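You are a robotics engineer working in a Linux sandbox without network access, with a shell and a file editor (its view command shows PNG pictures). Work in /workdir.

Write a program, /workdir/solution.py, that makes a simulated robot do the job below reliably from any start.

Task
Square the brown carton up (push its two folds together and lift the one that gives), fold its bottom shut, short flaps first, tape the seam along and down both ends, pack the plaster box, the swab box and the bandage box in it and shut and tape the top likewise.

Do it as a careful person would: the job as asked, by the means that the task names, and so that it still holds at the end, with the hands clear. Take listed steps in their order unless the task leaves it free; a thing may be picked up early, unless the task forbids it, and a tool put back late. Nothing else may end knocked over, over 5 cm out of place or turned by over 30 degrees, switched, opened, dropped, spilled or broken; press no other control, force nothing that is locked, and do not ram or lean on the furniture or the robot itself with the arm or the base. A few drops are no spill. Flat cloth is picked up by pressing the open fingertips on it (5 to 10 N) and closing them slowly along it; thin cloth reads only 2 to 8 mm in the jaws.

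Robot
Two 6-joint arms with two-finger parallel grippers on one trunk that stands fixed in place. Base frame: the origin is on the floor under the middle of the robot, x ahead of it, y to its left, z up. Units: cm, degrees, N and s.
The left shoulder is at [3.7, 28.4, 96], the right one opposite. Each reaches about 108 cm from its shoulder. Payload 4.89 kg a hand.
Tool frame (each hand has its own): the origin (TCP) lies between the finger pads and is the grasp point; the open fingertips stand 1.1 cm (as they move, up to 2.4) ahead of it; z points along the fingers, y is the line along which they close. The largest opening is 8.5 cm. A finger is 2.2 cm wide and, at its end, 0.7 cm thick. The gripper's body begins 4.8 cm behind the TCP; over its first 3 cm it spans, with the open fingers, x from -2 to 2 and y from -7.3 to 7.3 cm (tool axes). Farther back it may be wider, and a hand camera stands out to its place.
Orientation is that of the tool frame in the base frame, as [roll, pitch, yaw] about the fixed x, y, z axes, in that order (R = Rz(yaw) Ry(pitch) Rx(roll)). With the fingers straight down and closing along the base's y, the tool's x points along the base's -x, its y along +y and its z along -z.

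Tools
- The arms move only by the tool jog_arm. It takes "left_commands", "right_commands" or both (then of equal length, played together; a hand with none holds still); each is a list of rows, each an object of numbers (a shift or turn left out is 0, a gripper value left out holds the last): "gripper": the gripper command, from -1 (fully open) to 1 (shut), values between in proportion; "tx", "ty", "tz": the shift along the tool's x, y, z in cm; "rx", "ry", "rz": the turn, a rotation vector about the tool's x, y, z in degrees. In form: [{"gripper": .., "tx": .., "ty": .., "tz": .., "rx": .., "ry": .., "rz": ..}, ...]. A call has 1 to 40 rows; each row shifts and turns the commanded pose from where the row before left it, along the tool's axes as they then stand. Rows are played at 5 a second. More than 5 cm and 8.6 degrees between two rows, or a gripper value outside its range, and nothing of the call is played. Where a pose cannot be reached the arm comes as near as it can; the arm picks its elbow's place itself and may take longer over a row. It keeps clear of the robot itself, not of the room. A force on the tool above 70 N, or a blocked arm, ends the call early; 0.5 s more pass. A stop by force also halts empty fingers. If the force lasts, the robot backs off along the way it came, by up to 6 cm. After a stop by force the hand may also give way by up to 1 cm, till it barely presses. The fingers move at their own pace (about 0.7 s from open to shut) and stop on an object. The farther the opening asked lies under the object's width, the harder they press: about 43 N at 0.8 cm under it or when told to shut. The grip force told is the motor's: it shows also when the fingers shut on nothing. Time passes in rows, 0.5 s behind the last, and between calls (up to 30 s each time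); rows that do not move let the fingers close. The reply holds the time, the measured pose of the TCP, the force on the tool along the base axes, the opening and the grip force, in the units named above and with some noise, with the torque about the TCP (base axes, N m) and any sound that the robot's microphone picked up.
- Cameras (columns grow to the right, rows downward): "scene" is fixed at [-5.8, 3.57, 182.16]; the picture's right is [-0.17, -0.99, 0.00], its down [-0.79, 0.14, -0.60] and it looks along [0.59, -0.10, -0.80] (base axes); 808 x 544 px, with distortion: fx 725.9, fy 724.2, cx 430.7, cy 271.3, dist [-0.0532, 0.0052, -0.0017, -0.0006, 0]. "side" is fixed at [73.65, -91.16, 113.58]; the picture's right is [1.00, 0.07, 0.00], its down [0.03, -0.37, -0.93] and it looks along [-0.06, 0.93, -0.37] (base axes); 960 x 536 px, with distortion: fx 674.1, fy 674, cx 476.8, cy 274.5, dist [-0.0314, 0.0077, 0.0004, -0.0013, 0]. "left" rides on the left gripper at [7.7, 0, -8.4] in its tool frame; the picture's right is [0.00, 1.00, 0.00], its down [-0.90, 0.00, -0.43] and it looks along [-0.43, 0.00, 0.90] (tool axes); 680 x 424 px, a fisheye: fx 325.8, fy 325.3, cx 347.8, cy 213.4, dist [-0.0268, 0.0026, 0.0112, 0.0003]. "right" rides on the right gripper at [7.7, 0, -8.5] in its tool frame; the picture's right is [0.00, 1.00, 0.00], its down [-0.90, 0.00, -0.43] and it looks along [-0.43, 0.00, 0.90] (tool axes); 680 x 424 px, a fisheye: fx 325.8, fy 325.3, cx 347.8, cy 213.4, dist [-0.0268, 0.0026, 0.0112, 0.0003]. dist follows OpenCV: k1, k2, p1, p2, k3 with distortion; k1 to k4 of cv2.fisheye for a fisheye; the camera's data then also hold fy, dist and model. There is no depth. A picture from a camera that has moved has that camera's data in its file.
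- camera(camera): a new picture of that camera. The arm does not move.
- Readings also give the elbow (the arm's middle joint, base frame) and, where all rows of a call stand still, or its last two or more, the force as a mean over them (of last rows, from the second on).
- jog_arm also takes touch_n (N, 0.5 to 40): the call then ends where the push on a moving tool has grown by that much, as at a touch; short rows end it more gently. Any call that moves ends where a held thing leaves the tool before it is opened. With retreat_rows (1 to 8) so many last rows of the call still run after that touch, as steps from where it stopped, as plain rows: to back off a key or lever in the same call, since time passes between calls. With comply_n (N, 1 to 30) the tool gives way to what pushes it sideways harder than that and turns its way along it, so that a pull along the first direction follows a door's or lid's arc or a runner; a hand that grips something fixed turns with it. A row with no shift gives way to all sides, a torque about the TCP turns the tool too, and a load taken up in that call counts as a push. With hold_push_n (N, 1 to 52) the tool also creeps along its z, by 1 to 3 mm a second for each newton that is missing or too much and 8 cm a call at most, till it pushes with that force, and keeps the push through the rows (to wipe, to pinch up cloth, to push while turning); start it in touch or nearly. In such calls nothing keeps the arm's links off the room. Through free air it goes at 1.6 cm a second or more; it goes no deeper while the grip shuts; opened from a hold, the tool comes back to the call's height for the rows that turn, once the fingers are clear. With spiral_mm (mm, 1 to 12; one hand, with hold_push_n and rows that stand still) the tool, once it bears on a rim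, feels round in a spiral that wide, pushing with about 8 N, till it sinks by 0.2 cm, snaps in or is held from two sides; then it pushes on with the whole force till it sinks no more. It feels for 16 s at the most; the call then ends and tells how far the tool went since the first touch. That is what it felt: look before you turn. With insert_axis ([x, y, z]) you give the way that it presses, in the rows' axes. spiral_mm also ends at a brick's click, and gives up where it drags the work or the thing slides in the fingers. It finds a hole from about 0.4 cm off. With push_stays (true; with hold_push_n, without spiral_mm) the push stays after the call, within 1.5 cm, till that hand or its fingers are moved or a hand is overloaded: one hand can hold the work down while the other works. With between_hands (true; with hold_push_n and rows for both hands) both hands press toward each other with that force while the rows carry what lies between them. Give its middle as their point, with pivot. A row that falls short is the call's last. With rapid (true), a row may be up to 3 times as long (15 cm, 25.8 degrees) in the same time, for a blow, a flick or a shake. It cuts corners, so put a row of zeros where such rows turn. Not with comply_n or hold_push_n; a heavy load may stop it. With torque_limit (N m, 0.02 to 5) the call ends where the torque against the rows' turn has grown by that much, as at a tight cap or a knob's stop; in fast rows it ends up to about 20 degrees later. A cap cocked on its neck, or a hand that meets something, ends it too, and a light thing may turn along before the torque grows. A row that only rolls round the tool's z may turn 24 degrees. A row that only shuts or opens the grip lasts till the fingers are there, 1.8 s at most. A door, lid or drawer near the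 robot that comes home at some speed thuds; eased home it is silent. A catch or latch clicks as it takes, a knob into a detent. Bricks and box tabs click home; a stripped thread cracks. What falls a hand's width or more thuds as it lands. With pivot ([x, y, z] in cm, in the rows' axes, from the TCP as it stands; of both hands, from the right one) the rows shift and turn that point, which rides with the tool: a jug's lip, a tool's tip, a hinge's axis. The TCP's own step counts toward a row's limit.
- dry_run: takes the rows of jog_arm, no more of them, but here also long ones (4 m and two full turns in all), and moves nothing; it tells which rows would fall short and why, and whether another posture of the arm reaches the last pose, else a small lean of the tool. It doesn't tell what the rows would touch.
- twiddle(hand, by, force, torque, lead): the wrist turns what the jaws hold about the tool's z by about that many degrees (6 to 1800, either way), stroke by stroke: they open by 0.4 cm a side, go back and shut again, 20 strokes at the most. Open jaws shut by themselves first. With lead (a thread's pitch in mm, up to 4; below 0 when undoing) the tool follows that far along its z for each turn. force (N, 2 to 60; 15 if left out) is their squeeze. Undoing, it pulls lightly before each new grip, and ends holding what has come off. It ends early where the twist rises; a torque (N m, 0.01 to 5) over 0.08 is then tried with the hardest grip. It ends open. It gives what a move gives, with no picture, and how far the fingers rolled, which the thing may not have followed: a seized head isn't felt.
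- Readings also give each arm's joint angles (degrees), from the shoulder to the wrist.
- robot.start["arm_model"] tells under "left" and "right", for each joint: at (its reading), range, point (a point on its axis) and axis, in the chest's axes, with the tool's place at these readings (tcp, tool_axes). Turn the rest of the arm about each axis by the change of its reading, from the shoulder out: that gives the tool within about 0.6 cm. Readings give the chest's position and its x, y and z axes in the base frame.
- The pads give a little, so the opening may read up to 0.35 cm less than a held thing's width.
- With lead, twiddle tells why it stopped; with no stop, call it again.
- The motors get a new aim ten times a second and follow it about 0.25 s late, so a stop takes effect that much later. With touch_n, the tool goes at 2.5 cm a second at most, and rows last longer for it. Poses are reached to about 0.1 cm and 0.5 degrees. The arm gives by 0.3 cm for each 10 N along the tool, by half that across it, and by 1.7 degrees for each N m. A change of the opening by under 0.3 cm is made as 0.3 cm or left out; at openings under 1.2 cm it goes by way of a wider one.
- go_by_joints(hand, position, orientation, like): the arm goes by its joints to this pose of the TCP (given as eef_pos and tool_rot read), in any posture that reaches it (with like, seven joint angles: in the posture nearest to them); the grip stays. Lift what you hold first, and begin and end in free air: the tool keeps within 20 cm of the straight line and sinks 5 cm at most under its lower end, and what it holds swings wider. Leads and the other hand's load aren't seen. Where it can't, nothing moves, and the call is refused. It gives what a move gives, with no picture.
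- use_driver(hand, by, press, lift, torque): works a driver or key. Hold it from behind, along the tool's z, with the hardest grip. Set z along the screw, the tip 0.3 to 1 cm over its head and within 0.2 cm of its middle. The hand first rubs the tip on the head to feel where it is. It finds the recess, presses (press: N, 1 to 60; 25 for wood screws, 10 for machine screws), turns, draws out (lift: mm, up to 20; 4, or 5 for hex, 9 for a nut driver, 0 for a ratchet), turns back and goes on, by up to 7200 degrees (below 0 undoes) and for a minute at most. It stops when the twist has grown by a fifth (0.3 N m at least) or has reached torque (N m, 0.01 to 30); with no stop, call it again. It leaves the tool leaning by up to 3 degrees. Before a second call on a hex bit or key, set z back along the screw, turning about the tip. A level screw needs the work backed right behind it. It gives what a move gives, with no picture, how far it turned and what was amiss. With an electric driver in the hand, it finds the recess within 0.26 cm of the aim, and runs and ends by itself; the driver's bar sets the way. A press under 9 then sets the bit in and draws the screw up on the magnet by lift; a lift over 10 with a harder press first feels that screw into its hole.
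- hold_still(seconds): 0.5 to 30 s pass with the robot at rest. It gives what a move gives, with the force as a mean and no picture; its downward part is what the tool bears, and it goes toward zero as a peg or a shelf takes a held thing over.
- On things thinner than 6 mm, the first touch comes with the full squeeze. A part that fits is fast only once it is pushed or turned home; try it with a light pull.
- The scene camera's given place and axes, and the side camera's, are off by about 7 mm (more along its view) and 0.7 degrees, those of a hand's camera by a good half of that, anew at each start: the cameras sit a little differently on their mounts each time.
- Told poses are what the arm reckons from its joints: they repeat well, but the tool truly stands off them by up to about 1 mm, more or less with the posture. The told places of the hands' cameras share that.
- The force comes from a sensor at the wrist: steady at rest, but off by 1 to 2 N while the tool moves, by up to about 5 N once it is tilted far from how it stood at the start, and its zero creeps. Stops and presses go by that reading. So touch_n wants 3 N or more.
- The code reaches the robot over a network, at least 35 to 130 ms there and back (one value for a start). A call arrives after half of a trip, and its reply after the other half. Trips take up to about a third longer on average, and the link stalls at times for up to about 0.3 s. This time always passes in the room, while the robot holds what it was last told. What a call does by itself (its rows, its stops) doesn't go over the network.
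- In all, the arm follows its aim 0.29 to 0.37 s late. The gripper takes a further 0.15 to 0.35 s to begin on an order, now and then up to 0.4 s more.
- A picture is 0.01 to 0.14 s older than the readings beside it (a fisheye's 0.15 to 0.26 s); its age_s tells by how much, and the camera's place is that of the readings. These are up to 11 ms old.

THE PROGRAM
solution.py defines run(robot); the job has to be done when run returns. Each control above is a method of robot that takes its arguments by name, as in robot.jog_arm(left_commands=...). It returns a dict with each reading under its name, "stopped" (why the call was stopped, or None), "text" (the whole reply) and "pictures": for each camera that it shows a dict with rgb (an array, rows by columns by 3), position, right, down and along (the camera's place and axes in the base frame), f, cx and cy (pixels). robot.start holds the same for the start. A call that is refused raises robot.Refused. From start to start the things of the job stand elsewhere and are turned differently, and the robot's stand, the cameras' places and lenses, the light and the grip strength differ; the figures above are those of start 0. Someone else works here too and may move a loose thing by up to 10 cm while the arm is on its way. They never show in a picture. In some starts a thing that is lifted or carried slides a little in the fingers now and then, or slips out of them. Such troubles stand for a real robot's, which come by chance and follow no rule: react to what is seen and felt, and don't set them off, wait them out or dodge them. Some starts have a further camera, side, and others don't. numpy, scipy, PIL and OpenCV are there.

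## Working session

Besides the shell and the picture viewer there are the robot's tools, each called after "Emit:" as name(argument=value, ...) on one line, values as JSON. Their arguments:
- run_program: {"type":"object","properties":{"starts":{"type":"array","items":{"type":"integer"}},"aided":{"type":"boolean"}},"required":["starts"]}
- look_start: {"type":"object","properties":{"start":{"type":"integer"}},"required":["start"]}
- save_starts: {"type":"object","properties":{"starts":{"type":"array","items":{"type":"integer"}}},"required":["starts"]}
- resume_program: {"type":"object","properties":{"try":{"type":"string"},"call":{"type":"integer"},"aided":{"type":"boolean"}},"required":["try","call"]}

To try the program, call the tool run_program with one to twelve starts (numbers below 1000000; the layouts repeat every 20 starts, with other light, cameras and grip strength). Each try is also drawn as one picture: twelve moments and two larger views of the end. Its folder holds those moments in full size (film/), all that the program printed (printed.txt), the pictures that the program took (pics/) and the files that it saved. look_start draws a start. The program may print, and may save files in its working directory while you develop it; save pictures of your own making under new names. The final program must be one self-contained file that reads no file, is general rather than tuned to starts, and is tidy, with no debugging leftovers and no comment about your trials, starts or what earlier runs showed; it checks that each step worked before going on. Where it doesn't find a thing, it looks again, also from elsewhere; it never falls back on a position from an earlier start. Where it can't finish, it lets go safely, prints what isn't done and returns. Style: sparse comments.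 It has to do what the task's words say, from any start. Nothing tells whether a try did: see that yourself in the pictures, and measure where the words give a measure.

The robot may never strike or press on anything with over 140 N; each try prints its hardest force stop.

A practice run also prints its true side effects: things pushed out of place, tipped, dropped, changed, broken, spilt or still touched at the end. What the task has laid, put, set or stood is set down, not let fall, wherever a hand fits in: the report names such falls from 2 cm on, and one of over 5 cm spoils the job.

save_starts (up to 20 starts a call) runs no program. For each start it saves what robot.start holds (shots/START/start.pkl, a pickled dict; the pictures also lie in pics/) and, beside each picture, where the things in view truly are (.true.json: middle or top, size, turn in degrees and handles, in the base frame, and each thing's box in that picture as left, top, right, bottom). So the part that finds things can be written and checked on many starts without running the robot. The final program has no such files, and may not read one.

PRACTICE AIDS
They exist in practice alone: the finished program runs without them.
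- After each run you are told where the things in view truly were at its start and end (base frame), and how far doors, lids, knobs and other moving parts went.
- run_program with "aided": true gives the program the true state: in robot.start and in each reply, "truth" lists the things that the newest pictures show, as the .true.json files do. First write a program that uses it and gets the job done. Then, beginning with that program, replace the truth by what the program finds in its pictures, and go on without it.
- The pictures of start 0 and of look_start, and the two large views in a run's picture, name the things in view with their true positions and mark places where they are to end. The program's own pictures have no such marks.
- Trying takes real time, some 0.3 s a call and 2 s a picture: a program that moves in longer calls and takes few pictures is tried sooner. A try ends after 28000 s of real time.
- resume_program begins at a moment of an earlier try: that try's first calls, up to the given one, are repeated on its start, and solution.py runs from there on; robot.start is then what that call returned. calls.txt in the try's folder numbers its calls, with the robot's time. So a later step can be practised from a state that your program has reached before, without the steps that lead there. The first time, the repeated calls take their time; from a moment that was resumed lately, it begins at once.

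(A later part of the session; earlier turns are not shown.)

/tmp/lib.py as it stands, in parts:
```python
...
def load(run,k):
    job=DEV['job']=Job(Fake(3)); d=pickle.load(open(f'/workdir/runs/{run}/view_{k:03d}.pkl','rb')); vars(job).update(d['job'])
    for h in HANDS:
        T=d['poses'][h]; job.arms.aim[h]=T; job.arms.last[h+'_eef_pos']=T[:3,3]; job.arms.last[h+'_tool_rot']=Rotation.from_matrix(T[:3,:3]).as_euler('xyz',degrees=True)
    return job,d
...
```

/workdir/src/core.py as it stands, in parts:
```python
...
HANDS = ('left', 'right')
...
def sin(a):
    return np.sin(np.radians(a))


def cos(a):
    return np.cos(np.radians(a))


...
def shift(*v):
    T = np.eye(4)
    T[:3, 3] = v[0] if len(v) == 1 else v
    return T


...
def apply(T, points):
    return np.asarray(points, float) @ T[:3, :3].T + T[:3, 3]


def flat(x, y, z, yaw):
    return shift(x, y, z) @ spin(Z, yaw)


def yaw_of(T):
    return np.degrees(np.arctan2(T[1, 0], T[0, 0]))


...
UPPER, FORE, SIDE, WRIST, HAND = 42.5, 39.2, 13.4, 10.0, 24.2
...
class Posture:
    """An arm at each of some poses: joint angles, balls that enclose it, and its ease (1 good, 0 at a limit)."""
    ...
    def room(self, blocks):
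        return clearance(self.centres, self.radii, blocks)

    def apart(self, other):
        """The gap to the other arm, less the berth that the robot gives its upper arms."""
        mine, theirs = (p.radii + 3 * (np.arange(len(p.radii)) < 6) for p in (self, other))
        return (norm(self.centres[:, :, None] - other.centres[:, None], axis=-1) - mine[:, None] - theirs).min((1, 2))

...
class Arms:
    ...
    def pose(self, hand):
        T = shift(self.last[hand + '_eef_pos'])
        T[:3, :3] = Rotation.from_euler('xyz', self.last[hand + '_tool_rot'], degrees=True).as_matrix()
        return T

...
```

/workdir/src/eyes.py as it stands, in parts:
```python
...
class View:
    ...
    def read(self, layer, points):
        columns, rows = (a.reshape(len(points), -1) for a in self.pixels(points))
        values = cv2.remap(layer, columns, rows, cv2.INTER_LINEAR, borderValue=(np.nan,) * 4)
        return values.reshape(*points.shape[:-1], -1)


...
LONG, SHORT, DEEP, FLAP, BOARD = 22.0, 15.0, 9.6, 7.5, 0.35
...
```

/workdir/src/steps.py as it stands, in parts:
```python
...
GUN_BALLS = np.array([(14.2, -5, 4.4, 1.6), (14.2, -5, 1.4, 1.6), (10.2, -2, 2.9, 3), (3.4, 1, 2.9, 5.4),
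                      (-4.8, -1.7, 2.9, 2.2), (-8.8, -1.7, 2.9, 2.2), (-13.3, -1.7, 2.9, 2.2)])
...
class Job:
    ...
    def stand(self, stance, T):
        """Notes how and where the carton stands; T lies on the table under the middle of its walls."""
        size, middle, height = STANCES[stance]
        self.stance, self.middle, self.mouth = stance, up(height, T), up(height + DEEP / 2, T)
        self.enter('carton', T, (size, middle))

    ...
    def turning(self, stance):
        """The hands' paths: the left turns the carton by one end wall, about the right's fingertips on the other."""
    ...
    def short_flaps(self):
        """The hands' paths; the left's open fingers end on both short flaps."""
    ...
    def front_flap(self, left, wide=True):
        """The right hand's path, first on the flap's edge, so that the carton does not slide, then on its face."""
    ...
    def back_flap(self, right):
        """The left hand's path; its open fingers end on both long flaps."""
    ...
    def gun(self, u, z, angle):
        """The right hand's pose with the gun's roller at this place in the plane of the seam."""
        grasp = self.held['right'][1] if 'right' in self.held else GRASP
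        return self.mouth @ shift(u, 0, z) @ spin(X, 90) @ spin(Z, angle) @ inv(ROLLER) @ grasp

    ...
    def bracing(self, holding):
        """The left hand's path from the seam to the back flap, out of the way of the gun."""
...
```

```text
truly, parts that move: brown carton left bottom flap turns from 90 (shut) to 0 (open) degrees: 0 at the start, 0 to 101.1 on the way, 89.7 at the end; brown carton front bottom flap turns from 90 (shut) to 0 (open) degrees: 0 at the start, -1.4 to 90.5 on the way, 90 at the end; brown carton left wall turns from 90 (shut) to 0 (open) degrees: 2 at the start, 2 to 134.7 on the way, 89.7 at the end; brown carton back bottom flap turns from 90 (shut) to 0 (open) degrees: 0 at the start, -4.3 to 90.3 on the way, 90 at the end; brown carton right bottom flap turns from 90 (shut) to 0 (open) degrees: -0 at the start, -0 to 93.4 on the way, 89.7 at the end; brown carton left top flap turns from 90 (shut) to 0 (open) degrees: 0 at the start, 0 to 97.7 on the way, 90 at the end; brown carton back wall turns from 90 (shut) to 0 (open) degrees: 178 at the start, 45.3 to 178 on the way, 90.3 at the end; brown carton front top flap turns from 90 (shut) to 0 (open) degrees: 0 at the start, -36.6 to 90.3 on the way, 90.3 at the end
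The carton is packed, and taped at both ends.
688.1 shut

start 289: the program ran to its end; ended at 673 s after 236 calls; force stops 0; side effects: none; picture: runs/059_start289/film.png
truly, at the start (base frame, cm): brown carton middle [75.0, -13.7, 72.2], turned -35.0 degrees; plaster box middle [48.2, 4.8, 73.6], turned -97.0 degrees; brown carton inside top [72.6, -17.2, 79.8], turned -35.0 degrees; swab box middle [58.9, 9.9, 73.9], turned -44.0 degrees; bandage box middle [69.1, 14.5, 73.8], turned -7.0 degrees; brown carton front bottom flap middle [70.0, -20.8, 72.2], turned to 0.0 degrees (shut 90.0, open 0.0); brown carton left bottom flap middle [67.4, -18.4, 72.8], turned to 0.0 degrees (shut 90.0, open 0.0); brown carton back bottom flap middle [82.3, -29.4, 73.1], turned to 0.0 degrees (shut 90.0, open 0.0); brown carton right bottom flap middle [85.4, -31.1, 72.4], turned to -0.0 degrees (shut 90.0, open 0.0); brown carton left wall middle [72.1, -11.7, 72.8], turned to 2.0 degrees (shut 90.0, open 0.0); brown carton back wall middle [87.2, -22.3, 73.1], turned to 178.0 degrees (shut 90.0, open 0.0); brown carton right wall middle [90.1, -24.4, 72.4], turned to 2.0 degrees (shut 90.0, open 0.0); brown carton left top flap middle [76.9, -5.0, 72.8], turned to 0.0 degrees (shut 90.0, open 0.0); brown carton front top flap middle [80.0, -6.7, 72.2], turned to 0.0 degrees (shut 90.0, open 0.0); carton leaflet middle [97.6, 0.7, 85.3], turned -45.0 degrees; brown carton back top flap middle [92.2, -15.3, 73.1], turned to 0.0 degrees (shut 90.0, open 0.0)
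truly, at the end (base frame, cm): brown carton middle [80.4, -11.4, 77.0], turned -49.0 degrees; plaster box middle [77.9, -20.1, 74.3], turned 130.0 degrees; brown carton inside top [74.6, -16.4, 72.8], turned -49.0 degrees; swab box middle [71.4, -12.7, 74.6], turned -49.0 degrees; bandage box middle [77.1, -19.6, 77.7], turned -50.0 degrees; brown carton left top flap middle [69.7, -10.8, 81.4], turned to 90.0 degrees (shut 90.0, open 0.0); brown carton right top flap middle [79.4, -21.9, 81.4], turned to 90.0 degrees (shut 90.0, open 0.0); brown carton left wall middle [67.2, -7.9, 77.0], turned to 90.7 degrees (shut 90.0, open 0.0); brown carton right wall middle [81.8, -24.9, 77.0], turned to 90.7 degrees (shut 90.0, open 0.0); brown carton back top flap middle [71.6, -18.8, 81.8], turned to 90.1 degrees (shut 90.0, open 0.0); brown carton front top flap middle [77.5, -13.9, 81.8], turned to 90.3 degrees (shut 90.0, open 0.0); brown carton left bottom flap middle [69.7, -10.8, 72.5], turned to 89.7 degrees (shut 90.0, open 0.0); brown carton back wall middle [68.7, -21.3, 77.0], turned to 89.3 degrees (shut 90.0, open 0.0); brown carton right bottom flap middle [79.4, -21.9, 72.5], turned to 89.7 degrees (shut 90.0, open 0.0); brown carton back bottom flap middle [71.6, -18.8, 72.2], turned to 90.0 degrees (shut 90.0, open 0.0); brown carton front bottom flap middle [77.5, -13.9, 72.2], turned to 90.0 degrees (shut 90.0, open 0.0)
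truly, parts that move: brown carton front bottom flap turns from 90 (shut) to 0 (open) degrees: 0 at the start, 0 to 90.6 on the way, 90 at the end; brown carton left bottom flap turns from 90 (shut) to 0 (open) degrees: 0 at the start, 0 to 100.3 on the way, 89.7 at the end; brown carton back bottom flap turns from 90 (shut) to 0 (open) degrees: 0 at the start, 0 to 90.3 on the way, 90 at the end; brown carton right bottom flap turns from 90 (shut) to 0 (open) degrees: -0 at the start, -0 to 98.7 on the way, 89.7 at the end; brown carton left wall turns from 90 (shut) to 0 (open) degrees: 2 at the start, 2 to 134.5 on the way, 90.7 at the end; brown carton back wall turns from 90 (shut) to 0 (open) degrees: 178 at the start, 45.5 to 178 on the way, 89.3 at the end; brown carton right wall turns from 90 (shut) to 0 (open) degrees: 2 at the start, 2 to 134.5 on the way, 90.7 at the end; brown carton left top flap turns from 90 (shut) to 0 (open) degrees: 0 at the start, 0 to 96.8 on the way, 90 at the end
The carton is packed, and taped at both ends.
673.0 shut

start 291: the program ran to its end; ended at 615 s after 221 calls; force stops 0; side effects: none; picture: runs/059_start291/film.png
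truly, at the start (base frame, cm): brown carton middle [68.1, -10.5, 72.2], turned -45.0 degrees; plaster box middle [41.5, 4.3, 73.6], turned 129.0 degrees; brown carton inside top [65.1, -13.5, 79.8], turned -45.0 degrees; swab box middle [45.9, 14.4, 73.9], turned -44.0 degrees; bandage box middle [60.9, 18.6, 73.8], turned -77.0 degrees; brown carton back bottom flap middle [72.6, -27.2, 73.1], turned to 0.0 degrees (shut 90.0, open 0.0); brown carton right bottom flap middle [75.3, -29.4, 72.4], turned to -0.0 degrees (shut 90.0, open 0.0); brown carton front bottom flap middle [62.0, -16.6, 72.2], turned to 0.0 degrees (shut 90.0, open 0.0); brown carton left bottom flap middle [59.8, -13.8, 72.8], turned to 0.0 degrees (shut 90.0, open 0.0); brown carton back wall middle [78.7, -21.1, 73.1], turned to 178.0 degrees (shut 90.0, open 0.0); carton leaflet middle [86.5, 3.0, 85.3], turned -43.0 degrees; brown carton right wall middle [81.2, -23.6, 72.4], turned to 2.0 degrees (shut 90.0, open 0.0); brown carton left wall middle [65.6, -8.0, 72.8], turned to 2.0 degrees (shut 90.0, open 0.0); brown carton left top flap middle [71.5, -2.2, 72.8], turned to 0.0 degrees (shut 90.0, open 0.0); brown carton front top flap middle [74.2, -4.4, 72.2], turned to 0.0 degrees (shut 90.0, open 0.0); brown carton back top flap middle [84.8, -15.0, 73.1], turned to 0.0 degrees (shut 90.0, open 0.0)
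truly, at the end (base frame, cm): brown carton middle [64.8, -4.6, 77.0], turned -41.0 degrees; plaster box middle [63.7, -13.7, 74.3], turned 139.0 degrees; brown carton inside top [59.8, -10.4, 72.8], turned -41.0 degrees; swab box middle [56.3, -7.1, 74.6], turned -40.0 degrees; bandage box middle [63.4, -13.1, 77.7], turned 140.0 degrees; brown carton left top flap middle [54.2, -5.6, 81.4], turned to 90.0 degrees (shut 90.0, open 0.0); brown carton right top flap middle [65.3, -15.3, 81.4], turned to 90.0 degrees (shut 90.0, open 0.0); brown carton left wall middle [51.3, -3.1, 77.0], turned to 89.6 degrees (shut 90.0, open 0.0); brown carton right wall middle [68.2, -17.8, 77.0], turned to 89.6 degrees (shut 90.0, open 0.0); brown carton back top flap middle [57.3, -13.4, 81.8], turned to 90.1 degrees (shut 90.0, open 0.0); brown carton front top flap middle [62.3, -7.5, 81.8], turned to 90.3 degrees (shut 90.0, open 0.0); brown carton left bottom flap middle [54.2, -5.6, 72.5], turned to 89.7 degrees (shut 90.0, open 0.0); brown carton right bottom flap middle [65.3, -15.3, 72.5], turned to 89.7 degrees (shut 90.0, open 0.0); brown carton back wall middle [54.8, -16.3, 77.0], turned to 90.4 degrees (shut 90.0, open 0.0); brown carton front bottom flap middle [62.3, -7.5, 72.2], turned to 90.0 degrees (shut 90.0, open 0.0); brown carton back bottom flap middle [57.3, -13.4, 72.2], turned to 90.0 degrees (shut 90.0, open 0.0)
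truly, parts that move: brown carton back bottom flap turns from 90 (shut) to 0 (open) degrees: 0 at the start, -2.3 to 90.3 on the way, 90 at the end; brown carton right bottom flap turns from 90 (shut) to 0 (open) degrees: -0 at the start, -0 to 92.9 on the way, 89.7 at the end; brown carton front bottom flap turns from 90 (shut) to 0 (open) degrees: 0 at the start, -1.4 to 90.5 on the way, 90 at the end; brown carton left bottom flap turns from 90 (shut) to 0 (open) degrees: 0 at the start, 0 to 100.3 on the way, 89.7 at the end; brown carton back wall turns from 90 (shut) to 0 (open) degrees: 178 at the start, 45.5 to 178 on the way, 90.4 at the end; brown carton right wall turns from 90 (shut) to 0 (open) degrees: 2 at the start, 2 to 134.5 on the way, 89.6 at the end; brown carton left wall turns from 90 (shut) to 0 (open) degrees: 2 at the start, 2 to 134.5 on the way, 89.6 at the end; brown carton left top flap turns from 90 (shut) to 0 (open) degrees: 0 at the start, 0 to 96.9 on the way, 90 at the end
The carton is packed, and taped at both ends.
614.5 shut

start 292: the program ran to its end; ended at 648 s after 228 calls; force stops 0; side effects: none; picture: runs/059_start292/film.png
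truly, at the start (base frame, cm): brown carton middle [73.0, -10.3, 72.2], turned -40.0 degrees; plaster box middle [48.7, 4.9, 73.6], turned 133.0 degrees; brown carton inside top [70.3, -13.6, 79.8], turned -40.0 degrees; swab box middle [52.8, 15.5, 73.9], turned 160.0 degrees; bandage box middle [61.1, 23.9, 73.8], turned -98.0 degrees; brown carton left bottom flap middle [65.1, -14.4, 72.8], turned to 0.0 degrees (shut 90.0, open 0.0); brown carton front bottom flap middle [67.5, -17.0, 72.2], turned to 0.0 degrees (shut 90.0, open 0.0); brown carton left wall middle [70.4, -8.1, 72.8], turned to 2.0 degrees (shut 90.0, open 0.0); brown carton back bottom flap middle [79.0, -26.6, 73.1], turned to 0.0 degrees (shut 90.0, open 0.0); brown carton left top flap middle [75.7, -1.8, 72.8], turned to 0.0 degrees (shut 90.0, open 0.0); brown carton front top flap middle [78.6, -3.7, 72.2], turned to 0.0 degrees (shut 90.0, open 0.0); brown carton back wall middle [84.5, -20.0, 73.1], turned to 178.0 degrees (shut 90.0, open 0.0); brown carton right bottom flap middle [81.9, -28.6, 72.4], turned to -0.0 degrees (shut 90.0, open 0.0)
truly, at the end (base frame, cm): brown carton middle [73.8, -5.3, 77.0], turned -42.0 degrees; plaster box middle [72.7, -14.4, 74.3], turned 139.0 degrees; brown carton inside top [68.7, -11.0, 72.8], turned -42.0 degrees; swab box middle [65.2, -8.1, 74.6], turned -42.0 degrees; bandage box middle [72.0, -14.3, 77.7], turned 138.0 degrees; brown carton left top flap middle [63.5, -6.2, 81.4], turned to 90.0 degrees (shut 90.0, open 0.0); brown carton right top flap middle [74.2, -16.2, 81.4], turned to 90.0 degrees (shut 90.0, open 0.0); brown carton left wall middle [60.6, -3.7, 77.0], turned to 88.1 degrees (shut 90.0, open 0.0); brown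 carton right wall middle [77.1, -18.7, 77.0], turned to 88.1 degrees (shut 90.0, open 0.0); brown carton back top flap middle [66.4, -14.2, 81.8], turned to 90.1 degrees (shut 90.0, open 0.0); brown carton front top flap middle [71.3, -8.2, 81.8], turned to 90.3 degrees (shut 90.0, open 0.0); brown carton back wall middle [63.9, -17.1, 77.0], turned to 91.9 degrees (shut 90.0, open 0.0); brown carton left bottom flap middle [63.5, -6.2, 72.5], turned to 89.7 degrees (shut 90.0, open 0.0); brown carton right bottom flap middle [74.2, -16.2, 72.5], turned to 89.7 degrees (shut 90.0, open 0.0); brown carton back bottom flap middle [66.4, -14.2, 72.2], turned to 90.0 degrees (shut 90.0, open 0.0); brown carton front bottom flap middle [71.3, -8.2, 72.2], turned to 90.0 degrees (shut 90.0, open 0.0)
truly, parts that move: brown carton left bottom flap turns from 90 (shut) to 0 (open) degrees: 0 at the start, 0 to 100.1 on the way, 89.7 at the end; brown carton front bottom flap turns from 90 (shut) to 0 (open) degrees: 0 at the start, -1.5 to 90.8 on the way, 90 at the end; brown carton left wall turns from 90 (shut) to 0 (open) degrees: 2 at the start, 2 to 134.4 on the way, 88.1 at the end; brown carton back bottom flap turns from 90 (shut) to 0 (open) degrees: 0 at the start, -3.2 to 90.3 on the way, 90 at the end; brown carton left top flap turns from 90 (shut) to 0 (open) degrees: 0 at the start, 0 to 97.2 on the way, 90 at the end; brown carton front top flap turns from 90 (shut) to 0 (open) degrees: 0 at the start, -37 to 90.3 on the way, 90.3 at the end; brown carton back wall turns from 90 (shut) to 0 (open) degrees: 178 at the start, 45.6 to 178 on the way, 91.9 at the end; brown carton right bottom flap turns from 90 (shut) to 0 (open) degrees: -0 at the start, -0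 to 97.7 on the way, 89.7 at the end
The carton is packed, and taped at both ends.
647.6 shut

start 293: the program ran to its end; ended at 607 s after 218 calls; force stops 0; side effects: none; picture: runs/059_start293/film.png
truly, at the start (base frame, cm): brown carton middle [65.0, -7.1, 72.2], turned -45.0 degrees; plaster box middle [42.1, 6.0, 73.6], turned -45.0 degrees; brown carton inside top [62.0, -10.1, 79.8], turned -45.0 degrees; swab box middle [48.8, 12.7, 73.9], turned -45.0 degrees; bandage box middle [58.8, 17.6, 73.8], turned 11.0 degrees; brown carton right bottom flap middle [72.3, -26.0, 72.4], turned to -0.0 degrees (shut 90.0, open 0.0); brown carton back bottom flap middle [69.5, -23.8, 73.1], turned to 0.0 degrees (shut 90.0, open 0.0); brown carton right wall middle [78.1, -20.2, 72.4], turned to 2.0 degrees (shut 90.0, open 0.0); brown carton back wall middle [75.6, -17.7, 73.1], turned to 178.0 degrees (shut 90.0, open 0.0); red tape gun middle [96.5, -32.9, 74.9], turned 45.0 degrees; brown carton right top flap middle [83.9, -14.4, 72.4], turned to -0.0 degrees (shut 90.0, open 0.0); brown carton back top flap middle [81.7, -11.6, 73.1], turned to 0.0 degrees (shut 90.0, open 0.0); brown carton front bottom flap middle [58.9, -13.2, 72.2], turned to 0.0 degrees (shut 90.0, open 0.0); brown carton left bottom flap middle [56.7, -10.5, 72.8], turned to 0.0 degrees (shut 90.0, open 0.0); brown carton left top flap middle [68.4, 1.2, 72.8], turned to 0.0 degrees (shut 90.0, open 0.0); brown carton left wall middle [62.5, -4.6, 72.8], turned to 2.0 degrees (shut 90.0, open 0.0)
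truly, at the end (base frame, cm): brown carton middle [66.9, -5.6, 77.0], turned -45.0 degrees; plaster box middle [65.1, -14.8, 74.3], turned -45.0 degrees; brown carton inside top [61.5, -11.0, 72.8], turned -45.0 degrees; swab box middle [58.2, -7.7, 74.6], turned -45.0 degrees; bandage box middle [64.8, -14.4, 77.7], turned -45.0 degrees; brown carton right top flap middle [66.7, -16.5, 81.4], turned to 90.0 degrees (shut 90.0, open 0.0); brown carton left top flap middle [56.5, -5.9, 81.4], turned to 90.0 degrees (shut 90.0, open 0.0); brown carton right wall middle [69.5, -19.1, 77.0], turned to 88.3 degrees (shut 90.0, open 0.0); brown carton left wall middle [53.8, -3.2, 77.0], turned to 88.3 degrees (shut 90.0, open 0.0); brown carton back top flap middle [59.0, -14.0, 81.8], turned to 90.1 degrees (shut 90.0, open 0.0); brown carton front top flap middle [64.2, -8.3, 81.8], turned to 90.3 degrees (shut 90.0, open 0.0); brown carton right bottom flap middle [66.7, -16.5, 72.5], turned to 89.7 degrees (shut 90.0, open 0.0); brown carton left bottom flap middle [56.5, -5.9, 72.5], turned to 89.7 degrees (shut 90.0, open 0.0); brown carton back wall middle [56.3, -16.7, 77.0], turned to 91.7 degrees (shut 90.0, open 0.0); red tape gun middle [96.4, -32.9, 74.9], turned 45.0 degrees; brown carton back bottom flap middle [59.0, -14.0, 72.2], turned to 90.0 degrees (shut 90.0, open 0.0)
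truly, parts that move: brown carton right bottom flap turns from 90 (shut) to 0 (open) degrees: -0 at the start, -0 to 93.6 on the way, 89.7 at the end; brown carton back bottom flap turns from 90 (shut) to 0 (open) degrees: 0 at the start, -2 to 90.3 on the way, 90 at the end; brown carton right wall turns from 90 (shut) to 0 (open) degrees: 2 at the start, 2 to 135 on the way, 88.3 at the end; brown carton back wall turns from 90 (shut) to 0 (open) degrees: 178 at the start, 45 to 178 on the way, 91.7 at the end; brown carton right top flap turns from 90 (shut) to 0 (open) degrees: -0 at the start, -0 to 95.7 on the way, 90 at the end; brown carton back top flap turns from 90 (shut) to 0 (open) degrees: 0 at the start, -40.3 to 90.5 on the way, 90.1 at the end; brown carton front bottom flap turns from 90 (shut) to 0 (open) degrees: 0 at the start, -1.4 to 90.6 on the way, 90 at the end; brown carton left bottom flap turns from 90 (shut) to 0 (open) degrees: 0 at the start, 0 to 100.6 on the way, 89.7 at the end
The carton is packed, and taped at both ends.
606.6 shut

start 294: the program ran to its end; ended at 601 s after 218 calls; force stops 0; side effects: none; picture: runs/059_start294/film.png
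truly, at the start (base frame, cm): brown carton middle [69.5, -17.9, 72.2], turned -37.0 degrees; plaster box middle [42.3, 2.2, 73.6], turned -38.0 degrees; brown carton inside top [66.9, -21.3, 79.8], turned -37.0 degrees; swab box middle [54.7, 7.8, 73.9], turned 117.0 degrees; bandage box middle [65.1, 14.0, 73.8], turned 121.0 degrees; brown carton front bottom flap middle [64.3, -24.9, 72.2], turned to 0.0 degrees (shut 90.0, open 0.0); brown carton left bottom flap middle [61.7, -22.4, 72.8], turned to 0.0 degrees (shut 90.0, open 0.0); brown carton back bottom flap middle [76.3, -33.8, 73.1], turned to 0.0 degrees (shut 90.0, open 0.0); brown carton right bottom flap middle [79.4, -35.6, 72.4], turned to -0.0 degrees (shut 90.0, open 0.0); brown carton left wall middle [66.7, -15.8, 72.8], turned to 2.0 degrees (shut 90.0, open 0.0); brown carton back wall middle [81.5, -26.9, 73.1], turned to 178.0 degrees (shut 90.0, open 0.0); brown carton right wall middle [84.3, -29.0, 72.4], turned to 2.0 degrees (shut 90.0, open 0.0); brown carton left top flap middle [71.6, -9.2, 72.8], turned to 0.0 degrees (shut 90.0, open 0.0); brown carton front top flap middle [74.6, -11.0, 72.2], turned to 0.0 degrees (shut 90.0, open 0.0); brown carton back top flap middle [86.6, -20.0, 73.1], turned to 0.0 degrees (shut 90.0, open 0.0); brown carton right top flap middle [89.2, -22.4, 72.4], turned to -0.0 degrees (shut 90.0, open 0.0)
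truly, at the end (base frame, cm): brown carton middle [67.5, -8.6, 77.0], turned -44.0 degrees; plaster box middle [65.9, -17.6, 74.3], turned -44.0 degrees; brown carton inside top [62.1, -14.0, 72.8], turned -44.0 degrees; swab box middle [58.9, -10.8, 74.6], turned -43.0 degrees; bandage box middle [65.1, -16.9, 77.7], turned 136.0 degrees; brown carton left top flap middle [56.9, -8.9, 81.4], turned to 90.0 degrees (shut 90.0, open 0.0); brown carton right top flap middle [67.4, -19.3, 81.4], turned to 90.0 degrees (shut 90.0, open 0.0); brown carton left wall middle [54.1, -6.3, 77.0], turned to 89.6 degrees (shut 90.0, open 0.0); brown carton right wall middle [70.1, -21.9, 77.0], turned to 89.6 degrees (shut 90.0, open 0.0); brown carton back top flap middle [59.5, -16.9, 81.8], turned to 90.1 degrees (shut 90.0, open 0.0); brown carton front top flap middle [64.8, -11.3, 81.8], turned to 90.3 degrees (shut 90.0, open 0.0); brown carton left bottom flap middle [56.9, -8.9, 72.5], turned to 89.7 degrees (shut 90.0, open 0.0); brown carton back wall middle [56.8, -19.6, 77.0], turned to 90.4 degrees (shut 90.0, open 0.0); brown carton right bottom flap middle [67.4, -19.3, 72.5], turned to 89.7 degrees (shut 90.0, open 0.0); brown carton front bottom flap middle [64.8, -11.3, 72.2], turned to 90.0 degrees (shut 90.0, open 0.0); brown carton back bottom flap middle [59.5, -16.9, 72.2], turned to 90.0 degrees (shut 90.0, open 0.0)
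truly, parts that move: brown carton front bottom flap turns from 90 (shut) to 0 (open) degrees: 0 at the start, -1.4 to 90.6 on the way, 90 at the end; brown carton left bottom flap turns from 90 (shut) to 0 (open) degrees: 0 at the start, 0 to 101.2 on the way, 89.7 at the end; brown carton back bottom flap turns from 90 (shut) to 0 (open) degrees: 0 at the start, -2.1 to 90.3 on the way, 90 at the end; brown carton right bottom flap turns from 90 (shut) to 0 (open) degrees: -0 at the start, -0 to 93.8 on the way, 89.7 at the end; brown carton left wall turns from 90 (shut) to 0 (open) degrees: 2 at the start, 2 to 134.7 on the way, 89.6 at the end; brown carton back wall turns from 90 (shut) to 0 (open) degrees: 178 at the start, 45.3 to 178 on the way, 90.4 at the end; brown carton right wall turns from 90 (shut) to 0 (open) degrees: 2 at the start, 2 to 134.7 on the way, 89.6 at the end; brown carton left top flap turns from 90 (shut) to 0 (open) degrees: 0 at the start, 0 to 97 on the way, 90 at the end
The carton is packed, and taped at both ends.
600.4 shut

start 299: the program ran to its end; ended at 638 s after 223 calls; force stops 0; side effects: none; picture: runs/059_start299/film.png
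truly, at the start (base frame, cm): brown carton middle [73.1, -19.6, 72.2], turned -39.0 degrees; plaster box middle [44.0, 1.6, 73.6], turned -109.0 degrees; brown carton inside top [70.5, -22.9, 79.8], turned -39.0 degrees; swab box middle [52.5, 8.1, 73.9], turned -39.0 degrees; bandage box middle [61.9, 16.1, 73.8], turned -72.0 degrees; brown carton back bottom flap middle [79.4, -35.7, 73.1], turned to 0.0 degrees (shut 90.0, open 0.0); brown carton right bottom flap middle [82.4, -37.6, 72.4], turned to -0.0 degrees (shut 90.0, open 0.0); brown carton front bottom flap middle [67.7, -26.4, 72.2], turned to 0.0 degrees (shut 90.0, open 0.0); brown carton left bottom flap middle [65.2, -23.9, 72.8], turned to 0.0 degrees (shut 90.0, open 0.0); brown carton back wall middle [84.8, -29.0, 73.1], turned to 178.0 degrees (shut 90.0, open 0.0); brown carton right wall middle [87.6, -31.2, 72.4], turned to 2.0 degrees (shut 90.0, open 0.0); brown carton left wall middle [70.4, -17.4, 72.8], turned to 2.0 degrees (shut 90.0, open 0.0); brown carton back top flap middle [90.2, -22.2, 73.1], turned to 0.0 degrees (shut 90.0, open 0.0); brown carton right top flap middle [92.7, -24.7, 72.4], turned to -0.0 degrees (shut 90.0, open 0.0); brown carton front top flap middle [78.5, -12.9, 72.2], turned to 0.0 degrees (shut 90.0, open 0.0); brown carton left top flap middle [75.5, -11.0, 72.8], turned to 0.0 degrees (shut 90.0, open 0.0)
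truly, at the end (base frame, cm): brown carton middle [67.9, -6.1, 77.0], turned -43.0 degrees; plaster box middle [66.6, -15.1, 74.3], turned -42.0 degrees; brown carton inside top [62.7, -11.7, 72.8], turned -43.0 degrees; swab box middle [59.4, -8.6, 74.6], turned 138.0 degrees; bandage box middle [66.1, -14.5, 77.7], turned -42.0 degrees; brown carton left top flap middle [57.2, -6.7, 81.4], turned to 90.0 degrees (shut 90.0, open 0.0); brown carton right top flap middle [68.0, -16.7, 81.4], turned to 90.0 degrees (shut 90.0, open 0.0); brown carton left wall middle [54.4, -4.1, 77.0], turned to 90.5 degrees (shut 90.0, open 0.0); brown carton right wall middle [70.8, -19.3, 77.0], turned to 90.5 degrees (shut 90.0, open 0.0); brown carton back top flap middle [59.9, -14.5, 81.8], turned to 90.0 degrees (shut 90.0, open 0.0); brown carton front top flap middle [65.3, -8.9, 81.8], turned to 90.3 degrees (shut 90.0, open 0.0); brown carton left bottom flap middle [57.2, -6.7, 72.5], turned to 89.7 degrees (shut 90.0, open 0.0); brown carton back wall middle [57.3, -17.3, 77.0], turned to 89.5 degrees (shut 90.0, open 0.0); brown carton right bottom flap middle [68.0, -16.7, 72.5], turned to 89.7 degrees (shut 90.0, open 0.0); brown carton front bottom flap middle [65.3, -8.9, 72.2], turned to 90.0 degrees (shut 90.0, open 0.0); brown carton back bottom flap middle [59.9, -14.5, 72.2], turned to 90.0 degrees (shut 90.0, open 0.0)
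truly, parts that move: brown carton back bottom flap turns from 90 (shut) to 0 (open) degrees: 0 at the start, -4.6 to 90.3 on the way, 90 at the end; brown carton right bottom flap turns from 90 (shut) to 0 (open) degrees: -0 at the start, -0 to 93.3 on the way, 89.7 at the end; brown carton front bottom flap turns from 90 (shut) to 0 (open) degrees: 0 at the start, -1.4 to 90.5 on the way, 90 at the end; brown carton left bottom flap turns from 90 (shut) to 0 (open) degrees: 0 at the start, 0 to 101.1 on the way, 89.7 at the end; brown carton back wall turns from 90 (shut) to 0 (open) degrees: 178 at the start, 45.2 to 178 on the way, 89.5 at the end; brown carton right wall turns from 90 (shut) to 0 (open) degrees: 2 at the start, 2 to 134.8 on the way, 90.5 at the end; brown carton left wall turns from 90 (shut) to 0 (open) degrees: 2 at the start, 2 to 134.8 on the way, 90.5 at the end; brown carton back top flap turns from 90 (shut) to 0 (open) degrees: 0 at the start, -38.4 to 90.8 on the way, 90 at the end
The carton is packed, and taped at both ends.
638.1 shut
```

```bash
cd /workdir; cp -r src good059; grep -E "TROUBLE|DROPPED|route|short " runs/059_start*/log.txt | grep -v "short flaps" | cut -c10-120; grep -E "TAPE" -A1 runs/059_start283/log.txt | cut -c1-230 | head -14; grep -E "^\[(wall|rolled|down|away|braced)|HELD|PLACE|hold the|SEE.*carton" runs/059_start283/log.txt | cut -c1-150 | sed -n 5,30p
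```

```text
start281/log.txt:route -0.53
start281/log.txt:route -0.52
start281/log.txt:route -0.41
start283/log.txt:route -0.84
start283/log.txt:[TROUBLE out of reach] t=269.5   | l [-5.63  6.29 19.84] F [-0.9 -0.3 19.7] g 0.0 | r [-25.55 
start283/log.txt:route -0.38
start283/log.txt:[TROUBLE out of reach] t=387.8   | l [-5.78  6.16 19.8 ] F [-1.6  0.2 20. ] g 0.0 | r [-25.49 
start283/log.txt:route -0.41
start283/log.txt:[TROUBLE no way for the arms to hold the carton from behind] t=474.2   | l [-3.87 -0.27 18.86]
start283/log.txt:route -0.35
start283/log.txt:route -0.28
start283/log.txt:[TROUBLE out of reach] t=588.6   | l [-5.76  6.15 19.8 ] F [-1.5  0.3 19.5] g 0.0 | r [-25.8  
start283/log.txt:route -0.3
start283/log.txt:route -0.26
start283/log.txt:[TROUBLE out of reach] t=708.9   | l [-2.64  6.29 19.83] F [-1.5  0.4 19.4] g 0.0 | r [-25.94 
start288/log.txt:[DROPPED] t=613.9 stopped in row 16 (right hand): the held thing left the tool; the commanded 
TAPE [0.03 0.02 0.04 0.03 0.04 0.41 0.41 0.41 0.41 0.41 0.41 0.41 0.42 0.42 0.42 0.42 0.42 0.42 0.42 0.42 0.41 0.41 0.42 0.42 0.41 0.42 0.42 0.41 0.42 0.41 0.41 0.41  nan  nan  nan  nan  nan]
SEE #23 carton at [ -7.2 -14.5] 46  [('capped', 0.58)] capped 90 
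TAPE [0.03 0.03 0.04 0.03 0.04 0.41 0.41 0.41 0.41 0.41 0.41 0.41 0.42 0.42 0.42 0.42 0.42 0.42 0.42 0.42 0.42 0.42 0.42 0.42 0.41 0.42 0.42 0.41 0.42 0.41 0.41 0.42 0.24 0.21 0.2  0.24  nan]
plan fold the front flap 0.57 {'right': (-1, 35, 25, -12), 'left': None}
--
TAPE [0.03 0.02 0.03 0.03 0.04 0.41 0.41 0.41 0.41 0.41 0.41 0.41 0.42 0.41 0.42 0.41 0.42 0.41 0.42 0.41 0.41 0.41 0.41 0.41 0.41 0.41 0.41 0.41 0.41 0.42 0.41 0.41  nan  nan  nan  nan  nan]
SEE #32 carton at [ -7.3 -14.6] 46  [('capped', 0.57)] capped 90 
TAPE [0.04 0.03 0.03 0.04 0.04 0.41 0.41 0.41 0.41 0.41 0.41 0.41 0.42 0.42 0.42 0.42 0.42 0.42 0.42 0.42 0.41 0.42 0.41 0.41 0.41 0.41 0.41 0.41 0.41 0.42 0.41 0.41 0.28 0.25 0.28 0.28 0.29]
plan fold the front flap 0.56 {'right': (-1, 35, 25, -12), 'left': None}
--
TAPE [0.01 0.01 0.02 0.03 0.03 0.41 0.41 0.41 0.41 0.41 0.41 0.41 0.41 0.41 0.41 0.42 0.41 0.41 0.41 0.41 0.41 0.41 0.41 0.41 0.41 0.41 0.41 0.4  0.4  0.41 0.41 0.41  nan  nan  nan  nan  nan]
SEE #41 carton at [ -7.3 -14.6] 46  [('capped', 0.57)] capped 90 
TAPE [0.02 0.01 0.05 0.03 0.03 0.41 0.41 0.41 0.41 0.41 0.41 0.41 0.41 0.41 0.42 0.42 0.41 0.42 0.41 0.41 0.41 0.41 0.41 0.41 0.41 0.41 0.41 0.4  0.4  0.41 0.41 0.41 0.32 0.3  0.29  nan  nan]
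plan fold the front flap 0.57 {'right': (-1, 35, 25, -12), 'left': None}
SEE #13 carton at [ -8.2 -15.2] 46  [('standing', 0.65), ('tube', 0.0)] standing 90 
SEE #15 carton at [ -7.4 -14.6] 46  [('capped', 0.51)] capped 90 
SEE #15 carton at [ -7.4 -14.6] 46  0 seam 0 
HELD 2.9 0.7
plan hold the carton from behind -0.14 {'left': ((-30, 35), -5, 30), 'right': (-48,)}
[wall 12.46 1.25 7.2N [12.04  0.1  -4.46]] t=242.8   | l [-5.13 -0.02 18.78] F [ 2.3 -0.5 20.2] g 8.71 | r [11.38  0.04 31.82] F [ 8.9  1.  -6. ] g 2.
[rolled [10.09  0.18  1.84]] t=248.4  rip rip | l [-5.13 -0.02 18.77] F [ 3.  -0.3 19.6] g 8.71 | r [10.16  0.09 38.14] F [2.2 1.3 5.6] g 2.21
[rolled [ 7.29 -0.08  1.85]] t=249.9  rip | l [-5.13 -0.02 18.77] F [ 3.5 -0.1 19.2] g 8.71 | r [ 7.07 -0.02 38.14] F [3.9 0.6 6.6] g 2.21
[braced] t=258.9   | l [-5.64  6.24 19.84] F [-1.  -1.4 19.4] g 0.0 | r [ 7.06 -0.   38.13] F [4.1 1.1 6. ] g 2.21
[rolled [-10.41  -0.13   1.66]] t=266.6  rip rip rip rip rip | l [-5.64  6.28 19.84] F [-0.8 -0.5 19.2] g 0.0 | r [-18.87  -0.06  35.99] F [ 4.7 -0.3 
SEE #21 carton at [ -7.5 -14.7] 46  [('capped', 0.58)] capped 90 
SEE #23 carton at [ -7.2 -14.5] 46  [('capped', 0.58)] capped 90 
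SEE #25 carton at [ -7.5 -14.9] 47  [('capped', 0.55)] capped 90 
SEE #25 carton at [ -7.7 -14.7] 47  0 seam 0 
HELD 1.8 0.62
plan hold the carton from behind 0.02 {'left': ((-30, 35), -5, 15), 'right': (-48,)}
[wall 12.75 1.25 7.2N [12.28  0.05 -4.56]] t=361.6  rip | l [-3.77 -0.23 18.84] F [ 0.6 -0.  19.3] g 8.6 | r [11.66 -0.04 31.73] F [ 9.1  0.2 -6.3] g 
[rolled [10.38  0.14  1.46]] t=367.2  rip rip | l [-3.76 -0.23 18.84] F [ 1.8 -0.1 18.5] g 8.6 | r [10.55  0.   37.76] F [1.9 0.4 6.3] g 2.21
[rolled [7.48 0.01 1.46]] t=368.9  rip | l [-3.76 -0.23 18.84] F [ 1.9  0.2 18.8] g 8.6 | r [ 7.27  0.03 37.76] F [3.5 0.2 5.7] g 2.21
[braced] t=377.2   | l [-5.79  6.13 19.8 ] F [-1.8 -0.7 19.9] g 0.0 | r [ 7.24  0.03 37.76] F [3.  0.1 5.1] g 2.21
[rolled [-9.95 -0.24  1.37]] t=384.9  rip rip rip rip rip | l [-5.79  6.17 19.8 ] F [-1.6  0.3 19.5] g 0.0 | r [-18.49  -0.09  35.66] F [ 4.5 -0.8  5.
SEE #30 carton at [ -7.5 -14.7] 46  [('capped', 0.59)] capped 90 
SEE #32 carton at [ -7.3 -14.6] 46  [('capped', 0.57)] capped 90 
SEE #34 carton at [ -7.5 -14.9] 47  [('capped', 0.56)] capped 90 
SEE #34 carton at [ -7.7 -14.7] 46  0 seam 0 
HELD 4.4 0.69
```

```bash
cd /workdir && grep -E "TROUBLE out" runs/059_start283/log.txt | cut -c1-330 | head -2; grep -E "PLACE" runs/059_start283/log.txt runs/057_start263/log.txt runs/055_start243/log.txt; grep -n -i "reach" runs/059_start283/calls.txt | head -3 | cut -c1-600; cat src/t7.py | head -40; cat src/t0.py; sed -n 1,40p src/dev.py
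```

```text
[TROUBLE out of reach] t=269.5   | l [-5.63  6.29 19.84] F [-0.9 -0.3 19.7] g 0.0 | r [-25.55  -0.    33.1 ] F [ 3.7 -0.3 -6.1] g 2.21
[TROUBLE out of reach] t=387.8   | l [-5.78  6.16 19.8 ] F [-1.6  0.2 20. ] g 0.0 | r [-25.49   0.1   32.81] F [ 3.5 -0.1 -6.3] g 2.21
runs/059_start283/log.txt:PLACE -0.04 [ -8.  -14.5] 48
runs/057_start263/log.txt:PLACE -0.09 [ -5.  -14.7] 48
runs/055_start243/log.txt:PLACE 0.06 [-11.  -14.7] 48


def fk(hand, q):
    s = SIGN[hand]; pan, lift, elbow, q3, bend, roll = q
    out = np.array([cos(pan), sin(pan), 0]); across = np.cross(Z, out); pitch = lift + elbow - q3
    link = cos(pitch) * out - sin(pitch) * Z
    end = UPPER * (sin(lift) * out + cos(lift) * Z) + FORE * (sin(lift + elbow) * out + cos(lift + elbow) * Z)
    z = s * cos(bend) * across + sin(bend) * (-sin(pitch) * out - cos(pitch) * Z)
    x = spin(z, s * roll)[:3, :3] @ -link
    return tool(z, x, SHOULDER[hand] + end + WRIST * link + s * SIDE * across + HAND * z)


def run(robot):
    job = DEV['job'] = Job(robot); arms = job.arms
    q0 = Posture('right', [arms.pose('right')]).q[0]
    def dry(a, b, n=28):
        qs = [*np.linspace(q0, a, 13)[1:], *np.linspace(a, b, n + 1)[1:]]
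        rows, A = [], arms.pose('right')
        for q in qs:
            T = fk('right', q); D, A = inv(A) @ T, T
            rows.append(dict(zip(('tx', 'ty', 'tz', 'rx', 'ry', 'rz'), map(float, [*D[:3, 3], *turn_of(D)]))))
        try:
            text = robot.dry_run(right_commands=rows)['text']
        except robot.Refused as e:
            return 'R' + str(e)[:30]
        m = re.search(r'\(row (\d+): ([^;]*)', text)
        return '-' if not m else (qs[int(m.group(1)) - 1].round(), m.group(2)[-12:], int(m.group(1)))
    for q3 in (150, 195):
        for end in (174, 6):
            r = [dry([-10, 10, 120, q3, 90 + 28 * np.sign(end - 90), roll], [-10, 10, 120, q3, end, roll]) for roll in (-165, -90, 0, 90, 130, 165)]
            note('bend', q3, end, [x if isinstance(x, str) else (int(x[0][4]), x[1], x[2]) for x in r])
    for lift, elbow, q3, bend in ((18, 136, 192, 146), (18, 136, 192, 120), (18, 136, 192, 90), (30, 136, 204, 146), (0, 136, 174, 146), (18, 120, 176, 146), (18, 145, 200, 146)):
        r = dry([30, lift, elbow, q3, bend, 165], [100, lift, elbow, q3, bend, 165])
        note('pan', lift, elbow, q3, bend, r, '' if isinstance(r, str) else (fk('right', r[0]) @ shift(0, 0, -HAND))[:3, 3].round())


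def restore(robot, path):
    import pickle
    job = DEV['job'] = Job(robot)
    vars(job).update(pickle.load(open(path, 'rb'))['job'])
    for h in job.held:
        job.arms.holding.add(h)
    return job


import sys
np.set_printoptions(precision=2, suppress=True, linewidth=200)
DEV = {'truth': {}}


def note(*a):
    if a[0] == 'plan' and (a[2] > .6 and a[1] != 'shift the gun' or sys._getframe(3).f_code.co_name in ('choose_place', 'roomier', 'shifting')) or a[0] == 'plan' and a[1] == 'shift the gun' and a[2] < -.1: return
    with open('log.txt', 'a') as f:
        print(*a, file=f)


def truth(rep):
    t = rep.get('truth') or []
    return {x['name']: x for x in (t.get('things', t) if isinstance(t, dict) else t)}


def state(T):
    return ' '.join(sorted(f"{n[13:].replace(' flap', '').replace(' bottom', 'B').replace(' top', 'T').replace(' wall', 'W')}={t['now']:.0f}"
                           for n, t in T.items() if 'now' in t and abs(t['now']) > 1.5 and n[13:] not in ('back wall', 'left wall')))


def walls(T, yaw):
    names = ('brown carton left wall', 'brown carton right wall')
    if all(n in T for n in names):
        a, b = (np.array(T[n]['centre']) for n in names)
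        return flat(*(a + b) / 2, yaw + wrap(np.degrees(np.arctan2(*(b - a)[1::-1])) - yaw, 180))


def probe(what, look=False, cams=()):
    job = DEV['job']; a = job.arms; W = inv(job.places['carton']); R = W[:3, :3]
    note(f"[{what}] t={a.last['time']}", a.last.get('stopped') or '', ' '.join(a.heard[DEV.get('nh', 0):]),
         *[f"| {h[0]} {apply(W, a.pose(h)[:3, 3])} F {np.round(R @ a.force(h), 1)} g {a.gap(h)}" for h in HANDS]); DEV['nh'] = len(a.heard)
    if 'truth' not in a.robot.start: return
    T = {}
    for c in list(cams) or (['right'] if look else []):
        T.update(truth(job.view(c).reply))
    if T:
        K = walls(T, yaw_of(job.places['carton']))
```

```bash
cd /workdir && cat > /tmp/w4.py <<'E'
exec(open('/tmp/lib.py').read())
job,d=load('059_start283',19)
print(job.held.keys(), job.stance, job.table[:3,3].round(1), job.mouth[:3,3].round(1), yaw_of(job.mouth).round())
brace,cut=job.bracing(job.arms.pose('left')); print(job.merits[-1],job.picks)
L=brace[5]
names=['beam','mast','table','wall','shelf','rail','leaflet']
for u,z,a in ((-10.9,1.66,-55),(-11.5,2,-39),(-13.5,1.66,-39),(-13.5,.2,-39),(-12.5,-5.5,-39),(-16,-5.5,-39),(-13.5,1.66,-45),(-13.5,1.66,-50)):
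    T=job.gun(u,z,a); P=Posture('right',[T],(GUN_BALLS,)); 
    print(u,z,a,'q',P.q[0].round().astype(int),'ease',P.ease.round(2),'rooms',[round(float(P.room([b])[0]),1) for b in job.fixed[:3]],'apart',P.apart(Posture('left',[L])).round(1),'wrist',(T@shift(0,0,-HAND))[:3,3].round(1),apply(inv(job.places['carton']),T[:3,3]).round(1))
E
python3 /tmp/w4.py; grep -n "t=26[6-9]\| 26[6-9]\.[0-9]" runs/059_start283/calls.txt | cut -c1-300; ls runs/059_start283 | grep -v view_ | tr '\n' ' '
```

```text
dict_keys(['right']) capped [ 54.6 -23.   72. ] [ 40.  -15.7  89.1] -44.0
0.23341900187048167 {'left': ((-30, 40), -5, 15), 'right': (-48,)}
-10.9 1.66 -55 q [ 63 -10 139 178 126 164] ease [1.] rooms [17.0, 10.0, 16.8] apart [2.] wrist [  7.3  -9.5 120.7] [-18.7   0.1  35.8]
-11.5 2 -39 q [ 76   5 135 184 145 162] ease [1.22] rooms [17.0, 2.0, 17.3] apart [3.4] wrist [  1.4  -3.9 115.2] [-23.7   0.1  33.3]
-13.5 1.66 -39 q [ 79   6 133 181 147 165] ease [0.87] rooms [15.6, 0.4, 17.0] apart [4.5] wrist [ -0.1  -2.5 114.9] [-25.7   0.1  33. ]
-13.5 0.2 -39 q [ 79   9 134 184 147 165] ease [0.87] rooms [14.8, 0.4, 15.5] apart [4.] wrist [ -0.1  -2.5 113.4] [-25.7   0.1  31.5]
-12.5 -5.5 -39 q [ 78  18 137 197 146 164] ease [1.05] rooms [13.1, 1.2, 9.8] apart [2.7] wrist [  0.7  -3.2 107.7] [-24.7   0.1  25.8]
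-16 -5.5 -39 q [ 82  18 134 189 149 170] ease [0.42] rooms [10.7, -1.4, 9.8] apart [4.1] wrist [ -1.9  -0.8 107.7] [-28.2   0.1  25.8]
-13.5 1.66 -45 q [ 76   1 135 179 141 167] ease [0.74] rooms [15.6, 2.7, 16.9] apart [3.8] wrist [  1.9  -4.3 117.3] [-24.2   0.1  34.1]
-13.5 1.66 -50 q [ 72  -4 136 177 135 167] ease [0.66] rooms [15.5, 5.0, 16.9] apart [3.3] wrist [  3.6  -6.  119.1] [-22.8   0.1  35. ]
91:91 266.6 s jog_arm
92:92 269.5 s jog_arm
calls.txt film film.png log.txt pics printed.txt solution.py 
```

```bash
cd /workdir && cat > /tmp/w5.py <<'E'
exec(open('/tmp/lib.py').read())
import sys
job,d=load('059_start283',10); job.held={}; job.arms.load={h:() for h in HANDS}
print('edge',job.edge, job.stance)
F,start=job.places['carton'],job.stance
old=Job.plan; names=[]
def plan(self,what,*a,**k):
    k['least']=-9; r=old(self,what,*a,**k); names.append(what); return r
Job.plan=plan
for yaw in map(int,sys.argv[1].split(',')):
    row=[]
    for u in (-14,-11,-8,-5,-2,2):
      for back in (0,):
        depth=(LONG*abs(sin(yaw))+SHORT*abs(cos(yaw)))/2+1.7+back
        job.place,job.merits=job.table@flat(u,depth-job.edge,0,yaw),[]; names.clear()
        for stance in ('standing','lying','open'):
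            job.turning(stance); job.stand(stance,job.place)
            if stance!='lying':
                right=job.front_flap(job.short_flaps()['left'][-1],stance=='open')[-1]; job.bracing(job.back_flap(right)[-1])
        k=int(np.argmin(job.merits)); row.append(f'{u}:{job.merits[k]:.2f} {names[k].split()[0][:4]}{k}'); job.stand(start,F)
    print(yaw,' | '.join(row),flush=True)
E
(python3 /tmp/w5.py 35,42,48 > /tmp/o1 &) ; python3 /tmp/w5.py 54,60,70 ; sleep 5; cat /tmp/o1
```

```text
edge 29.4 tube
54 -14:-0.25 hold4 | -11:-0.06 turn6 | -8:-0.06 turn6 | -5:-0.09 hold4 | -2:-0.56 hold10 | 2:-1.50 hold10
60 -14:-0.35 turn6 | -11:-0.35 turn6 | -8:-0.35 turn6 | -5:-0.39 hold10 | -2:-1.27 hold10 | 2:-2.14 hold10
70 -14:-0.78 turn6 | -11:-0.78 turn6 | -8:-0.97 hold10 | -5:-1.88 hold10 | -2:-3.48 hold10 | 2:-5.78 hold10
edge 29.4 tube
35 -14:-1.42 hold4 | -11:-1.30 hold4 | -8:-1.17 hold4 | -5:-1.02 hold4 | -2:-0.85 hold4 | 2:-0.59 hold4
42 -14:-0.56 hold4 | -11:-0.44 hold4 | -8:-0.30 hold4 | -5:-0.14 hold4 | -2:-0.13 hold4 | 2:-0.46 hold4
48 -14:0.03 hold4 | -11:0.03 hold4 | -8:0.09 hold4 | -5:0.06 hold4 | -2:-0.24 hold4 | 2:-0.93 hold10
```

```bash
cd /workdir && grep -n "def bracing" -A22 src/steps.py && grep -n "brace, cut" -A26 src/steps.py | grep -n -E "39|cut"
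```

```text
829:    def bracing(self, holding):
830-        """The left hand's path from the seam to the back flap, out of the way of the gun."""
831-        C, gun, lifted = self.mouth, self.gun, up(4.5, holding)
832-
833-        def path(way, u, aside):
834-            T = C @ press(leaning(*way), spin(Z, aside)[:3, 1], fingertips(0), np.array([u, 5.6, BOARD - 0.3]), Z)
835-            return [lifted, *swing('left', lifted, up(4, T), 4), *[T] * 9]
836-
837-        def run(cut):
838-            return [gun(14.5, -4.6, -80), *[gun(7, 1.6, -80)] * 4, *[gun(u, 1.6, -65 - u) for u in (4, 0, -4, -8, -11)],
839-                    gun(-13, 1, -39), gun(-12.5, -5.5, cut), gun(-16, -5.5, cut), gun(-16, 5, -55)]
840-
841-        ways = [(-30, 35), (-30, 40), (-15, 40), (-15, 45), (0, 40), (0, 45), (-30, 30), (15, 40), (15, 30)]
842-        paths = self.plan('hold the carton from behind',
843-                          {'left': (path, ways, (-5, -7, -2), (30, 15, 0)), 'right': (run, (-48, -39))},
844-                          but=['carton', *(BOXES if self.stance == 'open' else ())], load={'right': (GUN_BALLS,)})
845-        return paths['left'][:6], self.picks['right'][0]
846-
847-    def lay_tape(self):
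848-        """Runs the gun up the right end, along the seam and down the left end, and pulls the tape off."""
849-        arms, C, gun, roller = self.arms, self.mouth, self.gun, self.roller
850-
851-        def roll(goal, **how):
1:876:        brace, cut = self.bracing(arms.pose('left'))
16:891-        arms.go({'right': [gun(wall - 24, top + 0.3, -39), gun(wall - 26, top, -39), gun(wall - 26, top - 1.5, -39)]},
18:893-        far, aim = meet(-1, top - 1.5, -39)
19:894-        arms.go({'right': gun(aim + 0.15, top - 7, -39)}, step=0.7, rest=1)
21:896-        away = [gun(far + 0.4, top - 7, cut), gun(far - 3.5, top - 7, cut), gun(far - 3.5, top + 4, -55)]
```

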